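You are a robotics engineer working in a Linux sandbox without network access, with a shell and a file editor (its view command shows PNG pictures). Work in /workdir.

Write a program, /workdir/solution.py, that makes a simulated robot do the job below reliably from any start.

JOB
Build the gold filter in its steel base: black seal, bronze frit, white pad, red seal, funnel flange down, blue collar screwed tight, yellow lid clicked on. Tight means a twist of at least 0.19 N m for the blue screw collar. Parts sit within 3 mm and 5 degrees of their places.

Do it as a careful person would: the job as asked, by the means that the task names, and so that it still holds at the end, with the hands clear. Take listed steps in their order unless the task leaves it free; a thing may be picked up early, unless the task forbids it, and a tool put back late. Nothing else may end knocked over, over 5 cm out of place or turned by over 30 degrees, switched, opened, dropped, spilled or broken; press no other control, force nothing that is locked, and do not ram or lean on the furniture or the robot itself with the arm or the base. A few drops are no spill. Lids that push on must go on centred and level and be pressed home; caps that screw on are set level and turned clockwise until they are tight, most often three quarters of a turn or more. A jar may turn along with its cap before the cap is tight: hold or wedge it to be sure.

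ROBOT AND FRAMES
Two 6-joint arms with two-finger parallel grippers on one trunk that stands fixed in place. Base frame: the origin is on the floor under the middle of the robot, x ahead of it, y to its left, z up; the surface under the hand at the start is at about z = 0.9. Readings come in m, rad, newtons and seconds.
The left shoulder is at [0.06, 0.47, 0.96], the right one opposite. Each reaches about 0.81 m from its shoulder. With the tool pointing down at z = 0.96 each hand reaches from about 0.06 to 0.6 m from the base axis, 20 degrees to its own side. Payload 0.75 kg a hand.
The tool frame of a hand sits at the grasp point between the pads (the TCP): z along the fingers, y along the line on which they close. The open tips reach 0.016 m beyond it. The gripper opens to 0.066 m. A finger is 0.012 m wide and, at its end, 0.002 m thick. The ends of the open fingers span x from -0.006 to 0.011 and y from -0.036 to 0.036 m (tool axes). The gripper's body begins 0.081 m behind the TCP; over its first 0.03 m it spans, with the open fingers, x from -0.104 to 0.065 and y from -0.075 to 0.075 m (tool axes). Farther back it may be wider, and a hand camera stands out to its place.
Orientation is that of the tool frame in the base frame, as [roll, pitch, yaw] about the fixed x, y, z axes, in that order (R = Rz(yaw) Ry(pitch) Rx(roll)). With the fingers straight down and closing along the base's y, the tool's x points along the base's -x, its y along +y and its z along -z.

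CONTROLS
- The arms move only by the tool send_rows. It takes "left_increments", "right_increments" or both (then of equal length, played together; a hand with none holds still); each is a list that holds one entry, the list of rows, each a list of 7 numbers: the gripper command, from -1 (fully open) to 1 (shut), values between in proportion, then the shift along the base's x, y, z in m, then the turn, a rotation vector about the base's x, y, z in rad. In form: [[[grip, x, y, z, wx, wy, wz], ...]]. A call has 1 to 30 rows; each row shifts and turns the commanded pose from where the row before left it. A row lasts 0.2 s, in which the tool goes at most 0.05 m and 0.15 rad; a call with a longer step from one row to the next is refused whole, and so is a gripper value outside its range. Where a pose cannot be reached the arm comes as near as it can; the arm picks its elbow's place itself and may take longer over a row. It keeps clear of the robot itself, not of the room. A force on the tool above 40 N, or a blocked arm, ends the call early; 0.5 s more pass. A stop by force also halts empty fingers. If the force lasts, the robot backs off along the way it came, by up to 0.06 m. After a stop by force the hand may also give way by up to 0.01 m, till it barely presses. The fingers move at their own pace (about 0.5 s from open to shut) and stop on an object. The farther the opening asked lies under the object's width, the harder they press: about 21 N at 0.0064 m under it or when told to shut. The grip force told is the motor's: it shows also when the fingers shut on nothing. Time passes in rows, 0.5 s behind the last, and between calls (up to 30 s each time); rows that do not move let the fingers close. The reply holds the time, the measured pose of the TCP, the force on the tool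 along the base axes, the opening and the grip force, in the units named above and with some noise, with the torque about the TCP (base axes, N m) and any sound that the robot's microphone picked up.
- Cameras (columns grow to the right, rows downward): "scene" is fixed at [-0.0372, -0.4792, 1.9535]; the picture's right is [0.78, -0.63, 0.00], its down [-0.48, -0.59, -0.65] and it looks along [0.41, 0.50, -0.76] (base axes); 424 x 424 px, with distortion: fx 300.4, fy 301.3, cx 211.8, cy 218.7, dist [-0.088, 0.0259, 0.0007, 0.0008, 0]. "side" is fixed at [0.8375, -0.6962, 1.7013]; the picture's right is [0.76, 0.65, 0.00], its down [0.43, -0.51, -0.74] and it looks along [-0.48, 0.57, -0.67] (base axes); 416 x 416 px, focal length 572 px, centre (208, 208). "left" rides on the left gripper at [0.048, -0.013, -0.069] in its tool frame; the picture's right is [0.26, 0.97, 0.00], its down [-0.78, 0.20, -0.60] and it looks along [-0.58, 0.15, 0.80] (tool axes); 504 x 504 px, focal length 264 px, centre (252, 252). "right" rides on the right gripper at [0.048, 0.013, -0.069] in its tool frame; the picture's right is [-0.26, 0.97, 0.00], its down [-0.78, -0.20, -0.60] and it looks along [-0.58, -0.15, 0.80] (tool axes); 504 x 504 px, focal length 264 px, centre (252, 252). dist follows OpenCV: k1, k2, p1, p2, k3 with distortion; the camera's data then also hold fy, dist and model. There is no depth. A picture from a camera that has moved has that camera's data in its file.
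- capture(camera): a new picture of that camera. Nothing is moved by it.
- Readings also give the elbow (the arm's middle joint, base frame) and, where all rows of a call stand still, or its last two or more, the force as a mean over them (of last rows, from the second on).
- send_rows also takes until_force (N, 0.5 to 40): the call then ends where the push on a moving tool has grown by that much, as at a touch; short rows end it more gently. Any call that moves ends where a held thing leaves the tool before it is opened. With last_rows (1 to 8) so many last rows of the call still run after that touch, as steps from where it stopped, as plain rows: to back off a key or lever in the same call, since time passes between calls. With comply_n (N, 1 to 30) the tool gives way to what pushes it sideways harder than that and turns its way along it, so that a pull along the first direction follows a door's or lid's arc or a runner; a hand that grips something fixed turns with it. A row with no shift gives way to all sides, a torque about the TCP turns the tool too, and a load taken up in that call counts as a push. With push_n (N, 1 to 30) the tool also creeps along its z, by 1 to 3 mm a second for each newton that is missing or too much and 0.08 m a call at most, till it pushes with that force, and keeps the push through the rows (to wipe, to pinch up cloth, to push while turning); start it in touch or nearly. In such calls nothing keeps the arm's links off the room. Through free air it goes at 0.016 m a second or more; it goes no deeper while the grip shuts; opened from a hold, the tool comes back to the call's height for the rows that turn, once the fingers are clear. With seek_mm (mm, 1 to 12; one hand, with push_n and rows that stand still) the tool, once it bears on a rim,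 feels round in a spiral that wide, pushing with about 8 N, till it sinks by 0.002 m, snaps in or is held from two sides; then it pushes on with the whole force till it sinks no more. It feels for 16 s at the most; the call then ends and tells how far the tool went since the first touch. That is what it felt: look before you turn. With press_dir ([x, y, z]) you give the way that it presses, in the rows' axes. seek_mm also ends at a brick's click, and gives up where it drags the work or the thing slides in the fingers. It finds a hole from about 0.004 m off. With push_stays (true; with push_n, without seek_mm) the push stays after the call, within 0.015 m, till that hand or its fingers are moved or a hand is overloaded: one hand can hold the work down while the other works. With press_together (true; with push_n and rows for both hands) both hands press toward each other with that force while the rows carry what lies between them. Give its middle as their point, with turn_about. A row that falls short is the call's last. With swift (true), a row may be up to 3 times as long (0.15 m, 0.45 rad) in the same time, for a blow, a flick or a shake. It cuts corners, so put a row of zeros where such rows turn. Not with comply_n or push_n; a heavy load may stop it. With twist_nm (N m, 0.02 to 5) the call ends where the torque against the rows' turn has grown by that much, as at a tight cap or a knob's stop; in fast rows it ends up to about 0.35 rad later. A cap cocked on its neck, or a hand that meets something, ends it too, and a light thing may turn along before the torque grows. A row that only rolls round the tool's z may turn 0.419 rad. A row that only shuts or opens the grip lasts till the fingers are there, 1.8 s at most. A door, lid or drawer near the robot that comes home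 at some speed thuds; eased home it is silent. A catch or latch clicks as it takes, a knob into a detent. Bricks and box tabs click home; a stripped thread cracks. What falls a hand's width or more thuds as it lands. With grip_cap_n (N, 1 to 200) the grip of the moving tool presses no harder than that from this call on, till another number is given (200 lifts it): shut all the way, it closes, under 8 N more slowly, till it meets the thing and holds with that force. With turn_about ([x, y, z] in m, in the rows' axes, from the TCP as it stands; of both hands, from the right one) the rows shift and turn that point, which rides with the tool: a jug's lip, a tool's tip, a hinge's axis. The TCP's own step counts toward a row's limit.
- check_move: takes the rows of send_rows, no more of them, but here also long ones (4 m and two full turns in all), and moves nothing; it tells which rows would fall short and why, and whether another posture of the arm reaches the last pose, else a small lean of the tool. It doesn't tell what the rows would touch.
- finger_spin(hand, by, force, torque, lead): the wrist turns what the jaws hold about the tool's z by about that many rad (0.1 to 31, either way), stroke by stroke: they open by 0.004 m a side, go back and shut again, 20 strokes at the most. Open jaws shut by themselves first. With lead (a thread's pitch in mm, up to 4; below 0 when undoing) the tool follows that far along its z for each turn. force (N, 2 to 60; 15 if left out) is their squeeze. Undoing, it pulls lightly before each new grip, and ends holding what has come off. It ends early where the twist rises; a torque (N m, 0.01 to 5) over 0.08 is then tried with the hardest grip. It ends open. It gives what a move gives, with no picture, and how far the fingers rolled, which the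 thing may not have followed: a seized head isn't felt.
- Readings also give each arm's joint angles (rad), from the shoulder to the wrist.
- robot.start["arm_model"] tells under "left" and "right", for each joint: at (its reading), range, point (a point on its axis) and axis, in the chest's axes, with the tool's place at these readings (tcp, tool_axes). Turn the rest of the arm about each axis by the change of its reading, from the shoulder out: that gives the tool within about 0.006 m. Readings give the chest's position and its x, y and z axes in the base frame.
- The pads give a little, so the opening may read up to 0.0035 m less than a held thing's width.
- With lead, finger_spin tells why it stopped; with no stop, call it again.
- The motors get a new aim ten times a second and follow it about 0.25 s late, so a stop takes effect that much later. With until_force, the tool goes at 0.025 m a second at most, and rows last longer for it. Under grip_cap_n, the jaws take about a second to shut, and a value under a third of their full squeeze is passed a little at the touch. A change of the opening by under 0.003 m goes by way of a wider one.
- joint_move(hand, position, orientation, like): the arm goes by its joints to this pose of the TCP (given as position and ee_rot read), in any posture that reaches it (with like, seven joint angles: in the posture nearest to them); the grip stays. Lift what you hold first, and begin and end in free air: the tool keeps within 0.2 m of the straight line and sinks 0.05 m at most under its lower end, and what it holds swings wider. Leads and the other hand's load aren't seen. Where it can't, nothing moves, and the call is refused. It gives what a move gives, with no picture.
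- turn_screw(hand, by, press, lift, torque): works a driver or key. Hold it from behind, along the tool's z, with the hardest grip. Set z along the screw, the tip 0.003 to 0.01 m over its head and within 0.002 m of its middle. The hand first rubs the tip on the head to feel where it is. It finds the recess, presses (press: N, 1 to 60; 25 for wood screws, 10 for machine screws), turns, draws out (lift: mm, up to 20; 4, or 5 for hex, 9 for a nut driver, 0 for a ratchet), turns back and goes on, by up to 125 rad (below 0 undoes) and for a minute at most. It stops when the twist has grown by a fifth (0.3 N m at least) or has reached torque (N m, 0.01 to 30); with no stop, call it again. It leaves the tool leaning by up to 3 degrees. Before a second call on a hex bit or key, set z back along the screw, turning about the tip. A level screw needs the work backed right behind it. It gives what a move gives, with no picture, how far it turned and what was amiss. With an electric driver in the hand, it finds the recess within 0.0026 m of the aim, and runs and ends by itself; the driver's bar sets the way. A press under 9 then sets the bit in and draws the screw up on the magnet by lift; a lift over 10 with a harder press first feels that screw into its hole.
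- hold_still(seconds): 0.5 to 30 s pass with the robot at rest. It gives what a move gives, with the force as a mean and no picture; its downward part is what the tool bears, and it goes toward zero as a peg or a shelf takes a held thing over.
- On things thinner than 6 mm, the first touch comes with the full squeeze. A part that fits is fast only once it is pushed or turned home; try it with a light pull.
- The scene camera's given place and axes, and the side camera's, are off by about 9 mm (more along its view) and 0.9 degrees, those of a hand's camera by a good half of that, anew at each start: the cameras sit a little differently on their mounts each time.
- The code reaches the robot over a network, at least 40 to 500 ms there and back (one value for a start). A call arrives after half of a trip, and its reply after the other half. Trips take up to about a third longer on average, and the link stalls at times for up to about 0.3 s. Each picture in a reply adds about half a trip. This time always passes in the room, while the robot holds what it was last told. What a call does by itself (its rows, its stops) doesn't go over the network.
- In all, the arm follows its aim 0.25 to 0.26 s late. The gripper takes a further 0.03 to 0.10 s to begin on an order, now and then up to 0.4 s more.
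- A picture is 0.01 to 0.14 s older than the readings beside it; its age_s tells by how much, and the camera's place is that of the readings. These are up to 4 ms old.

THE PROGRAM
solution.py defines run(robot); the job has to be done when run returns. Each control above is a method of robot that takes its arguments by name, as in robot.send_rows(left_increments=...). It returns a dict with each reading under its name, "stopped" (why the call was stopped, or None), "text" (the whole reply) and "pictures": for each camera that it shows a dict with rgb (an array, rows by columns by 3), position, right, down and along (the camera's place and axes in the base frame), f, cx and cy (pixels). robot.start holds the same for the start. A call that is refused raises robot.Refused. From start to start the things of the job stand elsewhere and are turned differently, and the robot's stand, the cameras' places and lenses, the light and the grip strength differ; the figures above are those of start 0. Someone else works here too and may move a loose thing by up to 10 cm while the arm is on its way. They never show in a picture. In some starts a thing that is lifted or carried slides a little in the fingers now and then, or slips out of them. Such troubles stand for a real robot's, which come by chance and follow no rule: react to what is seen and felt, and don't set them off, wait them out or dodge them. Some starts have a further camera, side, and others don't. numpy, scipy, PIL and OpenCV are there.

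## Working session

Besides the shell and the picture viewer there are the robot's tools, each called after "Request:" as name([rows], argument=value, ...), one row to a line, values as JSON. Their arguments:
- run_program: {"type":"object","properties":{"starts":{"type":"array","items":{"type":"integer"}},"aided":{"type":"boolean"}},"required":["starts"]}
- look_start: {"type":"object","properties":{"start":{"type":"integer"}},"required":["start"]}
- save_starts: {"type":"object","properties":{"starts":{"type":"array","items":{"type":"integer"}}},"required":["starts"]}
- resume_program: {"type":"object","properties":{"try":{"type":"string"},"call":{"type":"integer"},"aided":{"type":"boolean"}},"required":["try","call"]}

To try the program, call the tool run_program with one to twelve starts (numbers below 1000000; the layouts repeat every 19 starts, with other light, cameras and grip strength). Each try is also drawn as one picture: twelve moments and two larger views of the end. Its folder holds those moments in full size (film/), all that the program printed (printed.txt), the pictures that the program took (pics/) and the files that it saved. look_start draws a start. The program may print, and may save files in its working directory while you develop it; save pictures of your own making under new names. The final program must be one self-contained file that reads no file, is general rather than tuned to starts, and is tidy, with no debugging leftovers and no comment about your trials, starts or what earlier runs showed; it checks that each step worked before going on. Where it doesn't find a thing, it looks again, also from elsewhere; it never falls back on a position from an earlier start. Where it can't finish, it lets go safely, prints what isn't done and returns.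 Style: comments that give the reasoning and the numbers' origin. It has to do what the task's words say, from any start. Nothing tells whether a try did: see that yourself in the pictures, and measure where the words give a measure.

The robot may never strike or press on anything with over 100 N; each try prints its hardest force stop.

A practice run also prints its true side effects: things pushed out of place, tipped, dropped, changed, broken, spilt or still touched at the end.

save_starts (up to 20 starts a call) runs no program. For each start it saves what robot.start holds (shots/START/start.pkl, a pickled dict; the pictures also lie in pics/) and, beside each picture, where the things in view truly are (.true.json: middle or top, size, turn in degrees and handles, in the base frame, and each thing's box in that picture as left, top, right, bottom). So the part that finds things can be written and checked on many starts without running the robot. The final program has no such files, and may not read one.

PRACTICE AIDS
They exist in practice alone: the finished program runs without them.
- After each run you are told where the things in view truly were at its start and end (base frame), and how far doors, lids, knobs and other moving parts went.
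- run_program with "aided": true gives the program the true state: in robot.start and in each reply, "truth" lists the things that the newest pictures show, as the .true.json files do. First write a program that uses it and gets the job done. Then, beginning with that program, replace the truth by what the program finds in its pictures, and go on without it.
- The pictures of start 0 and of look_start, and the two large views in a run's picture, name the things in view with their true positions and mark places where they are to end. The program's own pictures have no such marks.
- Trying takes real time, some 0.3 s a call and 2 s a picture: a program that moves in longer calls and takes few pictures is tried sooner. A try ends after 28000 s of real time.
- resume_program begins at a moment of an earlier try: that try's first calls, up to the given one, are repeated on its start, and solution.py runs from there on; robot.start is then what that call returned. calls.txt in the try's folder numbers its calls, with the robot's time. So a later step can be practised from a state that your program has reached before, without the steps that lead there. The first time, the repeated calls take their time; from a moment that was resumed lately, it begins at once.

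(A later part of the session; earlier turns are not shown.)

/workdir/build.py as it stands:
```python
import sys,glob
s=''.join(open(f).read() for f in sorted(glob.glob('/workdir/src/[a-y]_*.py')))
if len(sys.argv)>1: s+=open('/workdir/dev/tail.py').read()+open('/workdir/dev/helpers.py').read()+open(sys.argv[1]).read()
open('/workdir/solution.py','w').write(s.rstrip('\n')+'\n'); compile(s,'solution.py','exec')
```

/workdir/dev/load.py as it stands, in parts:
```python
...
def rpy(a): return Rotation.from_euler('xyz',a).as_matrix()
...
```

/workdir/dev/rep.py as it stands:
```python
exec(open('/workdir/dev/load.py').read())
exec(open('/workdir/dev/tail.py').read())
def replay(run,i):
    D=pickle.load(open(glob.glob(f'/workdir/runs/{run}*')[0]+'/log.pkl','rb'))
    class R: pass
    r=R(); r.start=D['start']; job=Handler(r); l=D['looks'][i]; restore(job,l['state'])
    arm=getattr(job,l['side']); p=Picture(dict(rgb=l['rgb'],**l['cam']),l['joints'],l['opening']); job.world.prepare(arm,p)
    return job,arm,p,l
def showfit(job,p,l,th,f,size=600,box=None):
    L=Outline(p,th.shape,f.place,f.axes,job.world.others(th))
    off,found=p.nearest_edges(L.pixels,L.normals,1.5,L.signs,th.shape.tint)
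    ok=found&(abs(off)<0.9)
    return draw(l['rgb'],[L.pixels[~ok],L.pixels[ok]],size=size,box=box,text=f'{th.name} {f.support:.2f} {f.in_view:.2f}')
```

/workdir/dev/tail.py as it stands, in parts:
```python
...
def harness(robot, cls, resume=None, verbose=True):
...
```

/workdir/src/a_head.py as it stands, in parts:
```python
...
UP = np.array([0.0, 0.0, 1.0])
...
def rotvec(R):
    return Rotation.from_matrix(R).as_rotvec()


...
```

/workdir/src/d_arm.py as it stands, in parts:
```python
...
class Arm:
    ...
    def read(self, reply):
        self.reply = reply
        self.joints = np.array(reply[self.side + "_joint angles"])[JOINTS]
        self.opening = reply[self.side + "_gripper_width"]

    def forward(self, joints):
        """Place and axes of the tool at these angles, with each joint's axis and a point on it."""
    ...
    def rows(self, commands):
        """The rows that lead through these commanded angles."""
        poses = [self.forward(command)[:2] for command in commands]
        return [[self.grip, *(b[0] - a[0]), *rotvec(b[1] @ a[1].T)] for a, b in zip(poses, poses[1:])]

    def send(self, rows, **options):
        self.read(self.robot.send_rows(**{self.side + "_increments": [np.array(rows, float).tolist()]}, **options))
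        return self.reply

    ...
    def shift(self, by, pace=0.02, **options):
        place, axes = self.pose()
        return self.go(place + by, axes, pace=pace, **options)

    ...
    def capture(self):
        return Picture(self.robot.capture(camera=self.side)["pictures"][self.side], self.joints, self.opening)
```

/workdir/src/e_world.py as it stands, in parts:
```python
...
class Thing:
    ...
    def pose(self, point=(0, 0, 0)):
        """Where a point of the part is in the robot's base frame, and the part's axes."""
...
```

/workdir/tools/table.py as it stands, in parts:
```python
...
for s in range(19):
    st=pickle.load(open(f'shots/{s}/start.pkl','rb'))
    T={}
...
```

```bash
cd /workdir && head -48 runs/016_start1/printed.txt | cut -c1-160
```

```text
  [412] L0 r base        view 0.23 sup 0.80 surp 1.1 [-0.4  1.2 -1.2] [-0.  -0.3]
  [412] L0 r collar      view 0.49 sup 0.93 surp 2.2 [ 0.2 -0.6  0.7] [0.3 0.2]
  [412] L0 r funnel      view 0.74 sup 0.91 surp 1.3 [ 0.6 -0.1 -0.5] [0.  0.3]
    collar over base [-0.01 -0.24 50.06] tilt 0.2
    funnel over base [ 0.49 -0.12 56.71] tilt 0.2
   collar ([0.314, 0.036, 0.96], 0.95, -137.0, 0) base ([0.325, 0.034, 0.93], 0.9, -96.0, 0) fun -90.0
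MARK collar call 412 t 625.2 {}
  [414] L1 r lid         view 1.00 sup 0.97 surp 0.4 [-0.2  0.5  0.4] [-0.1 -0. ]
  [416] L2 r lid         view 1.00 sup 0.97 surp 0.9 [ 0.5 -0.1  0.5] [-0.1  0.2]
  [419] L3 r lid         view 1.00 sup 0.99 surp 1.3 [ 0.8 -0.3 -0.2] [-0.  -0.1]
  [422] L4 r lid         view 1.00 sup 0.98 surp 1.2 [-0.4  0.1 -0.1] [-0.  0.]
  [424] L5 r lid         view 1.00 sup 0.98 surp 1.1 [-0.2  0.3 -0.1] [ 0. -0.]
  [427] L6 r lid         view 0.75 sup 0.87 surp 0.2 [ 0.  -0.  -0.2] [-0.  -0.2]
  [429] L7 r base        view 0.19 sup 0.69 surp 0.4 [-0.9 -1.3 -0.1] [-0.2  0.1]
  [429] L7 r lid         view 0.75 sup 0.89 surp 0.7 [ 0.1 -0.1  0. ] [-0.2 -0. ]
    lid over base [ -0.78   2.1  166.01] tilt 0.6
   truth yellow funnel lid [0.314, 0.038, 1.072] [1.066, 1.078] yaw -176.0 tilt 1 
  [432] L8 r base        view 0.19 sup 0.69 surp 0.4 [-0.1 -0.4 -2. ] [-0.2  0. ]
  [432] L8 r collar      view 0.51 sup 1.00 surp 0.5 [-0.7 -0.7 -0.4] [-0.1 -0. ]
  [432] L8 r funnel      view 0.44 sup 0.91 surp 1.1 [ 0.1  0.1 -0.1] [-0.  -0.4]
  [432] L8 r lid         view 0.75 sup 0.87 surp 0.5 [-0. -0. -0.] [-0.   0.1]
    lid over base [  0.71   0.92 128.2 ] tilt 0.2
    funnel over base [ 0.51 -0.07 56.69] tilt 0.2
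   truth yellow funnel lid [0.314, 0.036, 1.034] [1.028, 1.041] yaw -176.0 tilt 0 
   truth clear filter funnel [0.315, 0.036, 0.986] [0.956, 1.016] yaw -90.0 tilt 0 
  [437] L9 r base        view 0.18 sup 0.50 surp 1.7 [0.9 0.5 0.3] [0.1 0.1]
  [437] L9 r collar      view 0.49 sup 0.99 surp 0.8 [0.5 0.  0.5] [ 0.1 -0. ]
  [437] L9 r funnel      view 0.31 sup 0.87 surp 3.0 [ 0.2  0.2 -0.5] [ 0.3 -0.5]
  [437] L9 r lid         view 0.75 sup 0.87 surp 0.8 [-0. -0.  0.] [-0.1  0.2]
    lid over base [  0.27   0.24 119.13] tilt 0.2
    funnel over base [ 0.54 -0.01 56.52] tilt 0.3
   truth yellow funnel lid [0.314, 0.036, 1.025] [1.019, 1.031] yaw -177.0 tilt 1 
   truth clear filter funnel [0.315, 0.036, 0.986] [0.956, 1.016] yaw -90.0 tilt 0 
  [441] L10 r base        view 0.20 sup 0.86 surp 2.1 [-0.3 -0.4 -0.9] [-0.1 -0. ]
  [441] L10 r collar      view 0.50 sup 0.97 surp 0.9 [-0.2 -0.1  0.2] [ 0. -0.]
  [441] L10 r funnel      view 0.29 sup 0.88 surp 2.6 [ 0.   0.  -0.4] [ 0.1 -0.4]
  [441] L10 r lid         view 0.75 sup 0.90 surp 0.8 [-0. -0.  0.] [-0.1  0.2]
    lid over base [  0.8   -0.71 119.66] tilt 0.1
    funnel over base [ 0.61  0.07 56.54] tilt 0.4
   truth yellow funnel lid [0.314, 0.035, 1.025] [1.019, 1.032] yaw -177.0 tilt 1 
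   truth clear filter funnel [0.315, 0.036, 0.986] [0.956, 1.016] yaw -90.0 tilt 0 
MARK above lid call 441 t 663.5 {'arm': 'right', 'heading': np.float64(1.1177595103256235), 'tilt': np.float64(0.3490658503988659)}
   5 F [3.37, 6.48, 3.41] M [-0.16, 0.08, -0.03] w 0.0459 g 13.5
['chest position: [0.0001, -0.0, 0.9598]', 'chest axes: [[1.0, 0.0, 0.0001], [0.0, 1.0, 0.0], [-0.0001, 0.0, 1.0]]']
  [443] L11 r base        view 0.19 sup 0.94 surp 1.0 [ 0.4  0.3 -0.1] [-0. -0.]
  [443] L11 r lid         view 0.75 sup 0.86 surp 0.5 [-0. -0.  0.] [0.  0.5]
    lid over base [  1.13   0.07 110.21] tilt 1.0
   truth yellow funnel lid [0.315, 0.035, 1.015] [1.009, 1.022] yaw -177.0 tilt 1 
```

```bash
cd /workdir && cat > /tmp/u3.py <<'E'
exec(open('/workdir/dev/rep.py').read())
D=pickle.load(open('runs/012_start1/log.pkl','rb')); job,arm,p,l=replay('012',1); C=job.things['collar']
prev=None
for n,name,k,r in D['calls'][:34]:
    arm.read(r); rows=np.array(k['right_increments'][0]); pos=arm.pose(C.place)[0]-job.base.place
    print(n,len(rows),'cmd',(rows[:,1:4].sum(0)*1e3).round(1),(rows[:,4:].sum(0)*1e3).round(1),'at',(pos*1e3).round(1),'dj',None if prev is None else ((arm.joints-prev)*1e3).round(1)); prev=arm.joints
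E
python /tmp/u3.py
```

```text
238 3 cmd [  0.5  -2.8 -18.5] [ 3.3  3.8 -4.2] at [  0.2  -0.6 104.2] dj None
239 5 cmd [-0.7  0.8  0.1] [3.5 2.7 1.1] at [ -1.2   0.1 106.6] dj [ 0. -2. -4.  7.  2. -2.]
240 5 cmd [0.6 0.1 0.1] [ 0.5 -2.6 -0.5] at [ -0.4   0.8 105.6] dj [ 0.  0.  4. -2. -7.  4.]
241 5 cmd [-0.3 -0.8 -0.2] [-3.9  1.5 -0.2] at [ -1.3  -1.1 106.3] dj [ 0. -2.  0.  0.  9. -2.]
242 5 cmd [0.7 1.3 0.3] [ 6.5 -3.6  0.1] at [ -0.2   1.1 106.5] dj [  0.   0.   1.   0. -12.   2.]
243 5 cmd [-0.5 -1.1 -0.3] [-5.8  2.4 -0.3] at [ -1.   -0.6 106.1] dj [ 0. -1.  2.  0.  7. -5.]
244 5 cmd [0.8 1.5 0.4] [ 7.6 -4.1  0.2] at [  0.6   2.  108.8] dj [ 0.  0. -7. -2. -9.  5.]
245 5 cmd [ -3.5   0.5 -13.9] [-32.2  15.3   6.6] at [ -1.9  -2.1 104.6] dj [ 1.  0. 11.  0. 14. -4.]
247 5 cmd [4.3 0.1 3.6] [  7.3  -0.5 -10.8] at [  0.3  -0.4 108.4] dj [ -3.  10. -30.   2.  12.   7.]
248 5 cmd [-3.4 -0.6  9.3] [ 13.5 -10.9   9.9] at [ -0.5   0.5 103.2] dj [  2.  -3.  23.   0. -19.  -3.]
249 5 cmd [ 3.7 -0.8 -9.5] [-21.3   8.6  -5.3] at [  2.   -0.6 106.3] dj [ -4.   8. -25.  -2.  19.  -5.]
250 5 cmd [-4.2  0.1 -0.4] [-3.7 12.8  5. ] at [ -0.4  -2.  103.1] dj [0. 0. 9. 7. 4. 3.]
251 5 cmd [-0.1 -0.3  9.6] [ 19.7 -18.8  -2.3] at [ -1.9  -1.  104. ] dj [ 5. -3.  3. -5. -4.  5.]
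252 5 cmd [4.5 0.8 6.9] [ 19.8 -12.2  -1.9] at [  2.2   1.6 109.5] dj [ -3.  -4.  -8.  -4. -14.  -7.]
253 5 cmd [ -4.4   0.1 -18.7] [-39.8  23.5   2.4] at [ -1.5  -1.5 105. ] dj [ 2.  0. 12.  4. 12.  2.]
254 5 cmd [1.9 1.5 0.5] [ 7.7 -9.  -0.7] at [  0.5   0.1 102.7] dj [  0.   0.   9.  -5. -17.   4.]
256 5 cmd [ 1.8 -1.3  4.3] [ 0.6  4.5 -2.7] at [ -0.1  -1.2 107.9] dj [ -2.   0. -18.   5.  19.  -7.]
257 5 cmd [0.2 2.3 0.5] [11.7 -1.7  1.1] at [  1.2   2.5 108.5] dj [  0.   4.  -7.   2. -12.   3.]
258 5 cmd [-1.3 -2.3 -0.6] [-11.9   6.4  -0.2] at [ -0.4  -0.8 109.7] dj [  0.   2. -10.   0.  24.  -2.]
259 5 cmd [-2.1  0.4  7.6] [ 14.6 -12.9   0.3] at [ -0.9   1.1 107.5] dj [  3.   0.   8.  -2. -12.   6.]
260 5 cmd [ 0.2 -2.  -0.3] [-9.7 -0.2 -1.5] at [ -0.8  -1.3 109.2] dj [ 0. -2. -3. -5. 11.  0.]
261 5 cmd [  3.    1.5 -14.7] [-15.3  13.2  -0.4] at [ -0.1   1.4 102.6] dj [ -1.   7.  10.   5. -18.  -6.]
262 5 cmd [ 0.1 -1.7 18. ] [ 25.5 -14.6  -5.2] at [  1.8  -0.9 108.2] dj [ -4.   0. -19.  -2.  19.   4.]
263 5 cmd [-4.1  0.3 -0.4] [-2.3 12.9  5.1] at [ -1.6  -1.7 109.5] dj [ 2. -2. -2.  7. 11.  5.]
265 2 cmd [ 0.5  1.7 -1.4] [ 10.6 -19.9   8.2] at [ -0.7   1.5 104.5] dj [  5. -12.  41. -10. -46.  -2.]
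266 5 cmd [ 2.6 -1.   5.5] [ 8.6 -1.7 -2.5] at [  1.    0.  111.7] dj [ -5.  -2. -20.   3.  16. -14.]
267 5 cmd [-2.7  1.  -4.8] [-5.9  2.3 -4.9] at [ -0.4   0.1 105.2] dj [  3.  -7.  34.  -2. -23.  16.]
268 5 cmd [ 0.4  1.2 -8. ] [-18.4   7.4   4.8] at [ -0.4  -0.6 109.4] dj [  0.   0. -14.  -1.  13.  -5.]
269 5 cmd [-0.3  1.1 -2.5] [-2.1  4.2  1. ] at [ -1.    1.3 107.8] dj [  2.   9. -11.   1.   3.  -2.]
270 5 cmd [ 0.9 -1.5 -0.2] [-7.3 -3.8 -1.7] at [ -0.9  -0.  107. ] dj [ 0.  0.  2. -3.  4.  0.]
271 5 cmd [1.  1.3 0.4] [ 7.  -4.9 -0.1] at [  0.1   1.2 108.3] dj [ 0.  2. -7. -2. -2.  2.]
272 5 cmd [-1.5 -1.9 -0.5] [-9.8  7.8  0.1] at [ -1.   -0.2 106.4] dj [0. 0. 5. 2. 5. 0.]
274 4 cmd [ 1.7 -1.3  0.5] [26.5 -7.5 -7.4] at [-0.3  1.5 95.1] dj [  0. -11.  59.   0. -54.   7.]
276 3 cmd [ 0.1 -0.3 -4. ] [ 5.9 -2.9  5.5] at [ 0.4  0.3 90.7] dj [ -2.  -7.  27.   0. -19.  -2.]
```

```bash
cd /workdir && cat > dev/x8.py <<'E'
def run(robot):
    job, px, finish = harness(robot, Handler, resume=('/workdir/runs/010_start1','above collar'))
    try:
        arm=job.right; arm.shift(UP*0.02)
        def q(): return arm.joints.copy()
        def still(t): arm.read(px.hold_still(seconds=t))
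        def step(dq,wiggle=True,n=1):
            a=q(); c=[a+dq*k/n for k in range(n+1)]
            if wiggle: c+=[c[-1]+np.eye(6)[5]*t for t in (.04,-.04,0)]
            arm.send(arm.rows(c))
        def f(v): return ' '.join('%3.0f'%x for x in v*1e3)
        a=q()
        for t in (.5,1,2,4): still(t); print('still',t,f(q()-a))
        for j in (1,2,4):
            for d in (.03,-.03):
                a=q(); step(np.eye(6)[j]*d,False); o=[f(q()-a)]
                for t in (1,4): still(t); o.append(f(q()-a))
                step(np.zeros(6)); o.append(f(q()-a)); step(np.zeros(6)); o.append(f(q()-a))
                print('j',j,d,' | '.join(o))
        for j in (0,1,2,3,4):
            a=q(); o=[]
            for d in [.003]*6+[-.003]*9:
                step(np.eye(6)[j]*d); o.append((q()-a)[j])
            print('small j',j,f(np.array(o)),'| all',f(q()-a))
    except Exception: _tb.print_exc(file=_sys.stdout)
    finally: finish()
E
python build.py dev/x8.py
```

```text
(no output)
```

Request:
resume_program(try="010_start1", call=236)

```text
start 1: the program ran to its end; ended at 339 s after 0 calls; force stops 0; side effects: gf collar is still touched; picture: runs/017_start1/film.png
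truly, at the start (base frame, m): steel filter base middle [0.325, 0.036, 0.93], turned -91.0 degrees; black seal middle [0.284, 0.18, 0.916], turned -111.0 degrees; bronze frit middle [0.352, 0.154, 0.917], turned -111.0 degrees; white filter pad middle [0.31, 0.247, 0.916], turned -111.0 degrees; red seal middle [0.378, 0.222, 0.916], turned -111.0 degrees; clear filter funnel middle [0.357, -0.274, 0.93], turned -127.0 degrees; blue screw collar middle [0.466, -0.169, 0.91], turned -150.0 degrees; yellow funnel lid middle [0.3, -0.06, 0.906], turned -180.0 degrees; disc rest middle [0.331, 0.201, 0.907], turned -111.0 degrees; waste bottle cap middle [0.665, 0.115, 1.064], turned -90.0 degrees; waste bottle middle [0.665, 0.115, 0.986], turned -90.0 degrees; wash bottle middle [0.676, 0.224, 1.005], turned -30.0 degrees; memory module middle [0.612, -0.245, 0.905], turned -85.0 degrees; short stir bar middle [0.674, -0.035, 0.908], turned -82.0 degrees
truly, at the end (base frame, m): steel filter base middle [0.325, 0.036, 0.93], turned -91.0 degrees; white filter pad middle [0.314, 0.036, 0.952], turned -128.0 degrees; red seal middle [0.314, 0.037, 0.955], turned -135.0 degrees; clear filter funnel middle [0.314, 0.037, 0.986], turned -98.0 degrees; blue screw collar middle [0.315, 0.039, 1.031], turned -124.0 degrees; yellow funnel lid middle [0.3, -0.06, 0.906], turned -180.0 degrees; disc rest middle [0.331, 0.201, 0.907], turned -111.0 degrees; waste bottle cap middle [0.665, 0.115, 1.064], turned -90.0 degrees; waste bottle middle [0.665, 0.115, 0.986], turned -90.0 degrees; short stir bar middle [0.674, -0.035, 0.908], turned -82.0 degrees; glass dish middle [0.685, -0.035, 0.907], turned -90.0 degrees; long stir bar middle [0.696, -0.035, 0.908], turned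 -102.0 degrees; wash bottle middle [0.676, 0.224, 1.005], turned -30.0 degrees; memory module middle [0.612, -0.245, 0.905], turned -85.0 degrees
Traceback (most recent call last):
  File "solution.py", line 1184, in run
    arm=job.right; arm.shift(UP*0.02)
                   ~~~~~~~~~^^^^^^^^^
  File "solution.py", line 626, in shift
    return self.go(place + by, axes, pace=pace, **options)
           ~~~~~~~^^^^^^^^^^^^^^^^^^^^^^^^^^^^^^^^^^^^^^^^
  File "solution.py", line 622, in go
    return self.follow(self.line(place, axes, point, pace), **options)
                       ~~~~~~~~~^^^^^^^^^^^^^^^^^^^^^^^^^^
  File "solution.py", line 617, in line
    raise Trouble(f"the {self.side} arm does not reach {np.round(place, 3)}")
<run_path>.Trouble: the right arm does not reach [0.305 0.04  1.068]
```

```bash
cd /workdir && sed -i 's/arm.shift(UP\*0.02)/print(arm.joints); arm.shift(np.array([-0.01,-0.02,0.012])); arm.shift(np.array([-0.02,-0.04,0.0])); print(arm.joints)/' dev/x8.py && python build.py dev/x8.py
```

```text
(no output)
```

Request:
resume_program(try="010_start1", call=236)

```text
start 1: the program ran to its end; ended at 527 s after 111 calls; force stops 0; side effects: gf collar is still touched; picture: runs/018_start1/film.png
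truly, at the start (base frame, m): steel filter base middle [0.325, 0.036, 0.93], turned -91.0 degrees; black seal middle [0.284, 0.18, 0.916], turned -111.0 degrees; bronze frit middle [0.352, 0.154, 0.917], turned -111.0 degrees; white filter pad middle [0.31, 0.247, 0.916], turned -111.0 degrees; red seal middle [0.378, 0.222, 0.916], turned -111.0 degrees; clear filter funnel middle [0.357, -0.274, 0.93], turned -127.0 degrees; blue screw collar middle [0.466, -0.169, 0.91], turned -150.0 degrees; yellow funnel lid middle [0.3, -0.06, 0.906], turned -180.0 degrees; disc rest middle [0.331, 0.201, 0.907], turned -111.0 degrees; waste bottle cap middle [0.665, 0.115, 1.064], turned -90.0 degrees; waste bottle middle [0.665, 0.115, 0.986], turned -90.0 degrees; wash bottle middle [0.676, 0.224, 1.005], turned -30.0 degrees; memory module middle [0.612, -0.245, 0.905], turned -85.0 degrees; short stir bar middle [0.674, -0.035, 0.908], turned -82.0 degrees
truly, at the end (base frame, m): steel filter base middle [0.325, 0.036, 0.93], turned -91.0 degrees; white filter pad middle [0.314, 0.036, 0.952], turned -128.0 degrees; red seal middle [0.314, 0.037, 0.955], turned -135.0 degrees; clear filter funnel middle [0.314, 0.037, 0.986], turned -98.0 degrees; blue screw collar middle [0.289, -0.024, 1.06], turned -125.0 degrees; yellow funnel lid middle [0.3, -0.06, 0.906], turned -180.0 degrees; disc rest middle [0.331, 0.201, 0.907], turned -111.0 degrees; waste bottle cap middle [0.665, 0.115, 1.064], turned -90.0 degrees; waste bottle middle [0.665, 0.115, 0.986], turned -90.0 degrees; short stir bar middle [0.674, -0.035, 0.908], turned -82.0 degrees; memory module middle [0.612, -0.245, 0.905], turned -85.0 degrees; glass dish middle [0.685, -0.035, 0.907], turned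 -90.0 degrees; long stir bar middle [0.696, -0.035, 0.908], turned -102.0 degrees
[ 1.124  0.719  0.545 -0.031  1.662 -0.01 ]
[ 1.127  0.37   1.084 -0.033  1.468  0.002]
still 0.5   0  -3   9   0  -4   0
still 1   0  -5   9   0  -4   0
still 2   0  -5  10   0  -4   0
still 4   0  -7  10   0  -4   0
j 1 0.03   0   0   6   0  -5   0 |   0   4   7   0  -7   0 |   0   5   7   0  -5   0 |   2   7   9   0   0  -5 |   2   7   7   0  -3  -4
j 1 -0.03   0  -2   0  -2   5   5 |   0  -3   0  -2   7   5 |   0  -5  -1   0   7   5 |   2  -7  -1  -2   7   2 |   2  -9  -1   2   3  -1
j 2 0.03   0  -1  26   0   2   6 |   0  -1  27   0   2   6 |   0  -5  29   0   2   6 |   0  -5  29  -2   2   1 |   0  -5  29  -4   2   1
j 2 -0.03   0   0 -22   2   0   2 |  -2  -2 -22   2  -3   2 |  -2  -3 -24   2  -3   2 |  -2  -3 -24   4  -3   0 |  -2  -3 -24   2  -3   4
j 4 0.03   0   0   0   0  24   0 |   0   0   0   0  28   0 |   0  -2  -2   0  28   0 |   0  -2  -4   0  33   1 |   2  -2  -4   0  33  -2
j 4 -0.03   0   0   0   0 -28   0 |   0  -2   0   0 -28   0 |  -2  -2   0   0 -28   0 |  -2  -2   2   0 -33  -2 |  -2  -2  -3   2 -28  -2
small j 0   2   7  11  14  16  19  19  18  14  11   7   4   0  -2  -5 | all  -5  -2   3  -2  -4   7
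small j 1   0   0   0   6   7  11  11  11  11  11  11   9   9   9   7 | all  -2   7  -1   2   6  -5
small j 2   0   1   3   8  12  14  14  14  14   5   3   1  -2  -7 -14 | all   0  -7 -14   1  -2   2
small j 3   0   4   6  11  11  13  14   9   7   4   0  -1  -3  -7  -8 | all   0  -3   1  -8  -2  -2
small j 4   4   7   5  14  16  18  16  12  11  11   2   0  -7  -7  -7 | all  -1  -4   4  -2  -7   3
```

```bash
cd /workdir && python - <<'E'
import pickle
log=pickle.load(open('runs/003_start0/log.pkl','rb'))
e=[e for e in log if e['kind']=='pic'][3]; print(e.keys()); print(e['r'].keys()); print({k:v for k,v in e['pic'].items() if k!='rgb'})
E
cat > /tmp/u4.py <<'E'
exec(open('/workdir/dev/rep.py').read())
E
grep -n "capture" runs/003_start0/solution.py runs/007_start6/solution.py | head; head -12 runs/012_start1/calls.txt | cut -c1-200; ls runs/012_start1/pics | head -4; cat runs/012_start1/pics/$(ls runs/012_start1/pics | grep json | head -1) | head -30
```

```text
dict_keys(['kind', 'side', 'tag', 'pic', 'r', 'truth', 'cp', 'cR'])
dict_keys(['stopped', 'text', 'clock', 'left_position', 'left_ee_rot', 'left_wrist_force', 'left_mean force', 'left_moment', 'left_gripper_width', 'left_grasp_force', 'left_joint angles', 'left_elbow', 'right_position', 'right_ee_rot', 'right_wrist_force', 'right_mean force', 'right_moment', 'right_gripper_width', 'right_grasp_force', 'right_joint angles', 'right_elbow', "right joints allow a turn about the tool's z of", 'chest position', 'chest axes', 'truth', 'pictures'])
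{'position': array([ 0.4189, -0.1937,  1.0343]), 'right': array([-0.3779,  0.9211,  0.0946]), 'down': array([0.5679, 0.1499, 0.8093]), 'along': array([ 0.7312,  0.3595, -0.5797]), 'f': 263.7, 'cx': 252.0, 'cy': 252.0, 'age_s': 0.038}
1 2.0 s send_rows
2 3.7 s send_rows
3 3.9 s capture
4 8.8 s send_rows
5 11.7 s send_rows
6 11.8 s capture
7 17.3 s send_rows
8 17.5 s capture
9 18.9 s send_rows
10 19.1 s capture
11 20.3 s send_rows
12 21.6 s send_rows
278_right.json
278_right.png
279_right.json
279_right.png
{"position": [0.2721, -0.0072, 1.0991], "right": [-0.7651, 0.6435, 0.0246], "down": [0.4355, 0.4891, 0.7557], "along": [0.4743, 0.5889, -0.6544], "f": 263.7, "cx": 252.0, "cy": 252.0, "age_s": 0.037}
```

```bash
cd /workdir && cat > dev/x9.py <<'E'
def run(robot):
    job, px, finish = harness(robot, Handler, resume=('/workdir/runs/009_start1','above bronze frit'))
    try:
        arm=job.left
        for k in range(3):
            arm.shift(np.array([0,0,0.02*(-1)**k])); a=arm.joints
            for i in range(3):
                r=px.capture(camera='left')
                if k==i==0: print(list(r), r['text'][:300])
                p,ax=arm.forward(arm.joints)[:2]; d=r['pictures']['left']
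                print(k,i,r.get('clock'),(np.array(d['position'])-p)@ax*1e3, d['age_s'])
            arm.read(px.hold_still(seconds=.5)); print((arm.joints-a)*1e3)
    except Exception: _tb.print_exc(file=_sys.stdout)
    finally: finish()
E
python build.py dev/x9.py
```

```text
(no output)
```

Request:
resume_program(try="009_start1", call=70)

```text
start 1: the program ran to its end; ended at 112 s after 15 calls; force stops 0; side effects: gf frit is still touched; picture: runs/019_start1/film.png
truly, at the start (base frame, m): steel filter base middle [0.325, 0.036, 0.93], turned -91.0 degrees; black seal middle [0.284, 0.18, 0.916], turned -111.0 degrees; bronze frit middle [0.352, 0.154, 0.917], turned -111.0 degrees; white filter pad middle [0.31, 0.247, 0.916], turned -111.0 degrees; red seal middle [0.378, 0.222, 0.916], turned -111.0 degrees; clear filter funnel middle [0.357, -0.274, 0.93], turned -127.0 degrees; blue screw collar middle [0.466, -0.169, 0.91], turned -150.0 degrees; yellow funnel lid middle [0.3, -0.06, 0.906], turned -180.0 degrees; disc rest middle [0.331, 0.201, 0.907], turned -111.0 degrees; waste bottle cap middle [0.665, 0.115, 1.064], turned -90.0 degrees; waste bottle middle [0.665, 0.115, 0.986], turned -90.0 degrees; wash bottle middle [0.676, 0.224, 1.005], turned -30.0 degrees; memory module middle [0.612, -0.245, 0.905], turned -85.0 degrees; short stir bar middle [0.674, -0.035, 0.908], turned -82.0 degrees
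truly, at the end (base frame, m): steel filter base middle [0.325, 0.036, 0.93], turned -91.0 degrees; black seal middle [0.314, 0.036, 0.945], turned -117.0 degrees; bronze frit middle [0.315, 0.041, 1.005], turned -123.0 degrees; white filter pad middle [0.31, 0.247, 0.916], turned -111.0 degrees; red seal middle [0.378, 0.222, 0.916], turned -111.0 degrees; clear filter funnel middle [0.357, -0.274, 0.93], turned -127.0 degrees; blue screw collar middle [0.466, -0.169, 0.91], turned -150.0 degrees; yellow funnel lid middle [0.3, -0.06, 0.906], turned -180.0 degrees; disc rest middle [0.331, 0.201, 0.907], turned -111.0 degrees; waste bottle cap middle [0.665, 0.115, 1.064], turned -90.0 degrees; waste bottle middle [0.665, 0.115, 0.986], turned -90.0 degrees; short stir bar middle [0.674, -0.035, 0.908], turned -82.0 degrees; glass dish middle [0.685, -0.035, 0.907], turned -90.0 degrees; long stir bar middle [0.696, -0.035, 0.908], turned -102.0 degrees; memory module middle [0.612, -0.245, 0.905], turned -85.0 degrees; laptop memory module middle [0.678, -0.205, 0.905], turned -86.0 degrees
truly, parts that move: left waste cupboard door turns from 0 (shut) to 108 (open) degrees: 0 at the start, 0 to 0 on the way, 0 at the end
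['stopped', 'text', 'taken', 'pictures'] taken
0 0 None [ 48.085 -12.999 -69.712] 0.045
0 1 None [ 48.086 -13.001 -69.812] 0.039
0 2 None [ 48.033 -12.918 -69.914] 0.053
[ 0.  0. -2.  0.  2.  0.]
1 0 None [ 48.199 -12.806 -69.821] 0.031
1 1 None [ 48.283 -12.752 -69.822] 0.049
1 2 None [ 48.338 -12.838 -69.92 ] 0.053
[ 0. -2.  2.  0.  0.  0.]
2 0 None [ 48.245 -12.794 -71.246] 0.037
2 1 None [ 48.245 -12.796 -71.346] 0.052
2 2 None [ 48.245 -12.796 -71.346] 0.046
[  0.   0. -16.  -3.  16.   0.]
```

```bash
cd /workdir && cat > /tmp/u4.py <<'E'
exec(open('/workdir/dev/rep.py').read())
for run in ('009','010','013'):
    D=pickle.load(open(glob.glob(f'runs/{run}*')[0]+'/log.pkl','rb')); job,arm,p,l=replay(run,1)
    for a in job.arms:
        E=[]
        for n,name,k,r in D['calls']:
            a.read(r); p,ax=a.forward(a.joints)[:2]; E.append(np.r_[np.array(r[a.side+'_position'])-p,rotvec(rpy(r[a.side+'_ee_rot'])@ax.T)]*1e3)
        print(run,a.side,np.mean(E,0).round(2),np.std(E,0).round(2))
for s in range(6):
    st=pickle.load(open(f'shots/{s}/start.pkl','rb'))
    for side in ('left','right'):
        c=st['pictures'][side]; R=rpy(st[side+'_ee_rot']); print(s,side,(c['position']-st[side+'_position'])@R*1e3,rotvec(R.T@np.column_stack([c['right'],c['down'],c['along']])))
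E
python /tmp/u4.py
```

```text
009 right [ 0.05  0.14  0.17  0.3  -1.21  0.33] [0.12 0.17 0.15 0.57 0.77 0.74]
009 left [-0.18  0.11  0.24  0.05  0.17  0.42] [0.29 0.26 0.31 0.97 1.01 1.03]
010 right [-0.03 -0.01  0.23 -0.25 -0.3   0.35] [0.3  0.22 0.36 0.88 1.04 0.86]
010 left [-0.12 -0.07  0.15 -0.95 -0.49  0.55] [0.15 0.16 0.19 0.6  0.89 0.76]
013 right [-0.12  0.11  0.32  0.31 -0.27  0.54] [0.37 0.26 0.36 1.09 0.89 1.11]
013 left [-0.07 -0.09  0.24 -0.62  0.47 -1.22] [0.   0.01 0.   0.   0.   0.  ]
0 left [ 47.74  -12.822 -69.848] [-0.547 -0.417  1.265]
0 right [ 47.42   11.634 -69.31 ] [-0.449 -0.582  1.76 ]
1 left [ 47.779 -12.534 -69.509] [-0.544 -0.417  1.265]
1 right [ 48.337  12.095 -69.16 ] [-0.448 -0.58   1.76 ]
2 left [ 47.547 -13.081 -69.487] [-0.544 -0.419  1.261]
2 right [ 47.173  12.762 -69.244] [-0.449 -0.582  1.757]
3 left [ 47.738 -12.626 -69.546] [-0.544 -0.418  1.264]
3 right [ 48.022  13.037 -69.477] [-0.448 -0.581  1.759]
4 left [ 47.481 -12.331 -69.71 ] [-0.545 -0.419  1.265]
4 right [ 48.205  13.466 -69.114] [-0.448 -0.582  1.761]
5 left [ 48.137 -12.829 -69.446] [-0.543 -0.42   1.262]
5 right [ 46.981  12.922 -69.486] [-0.448 -0.584  1.758]
```

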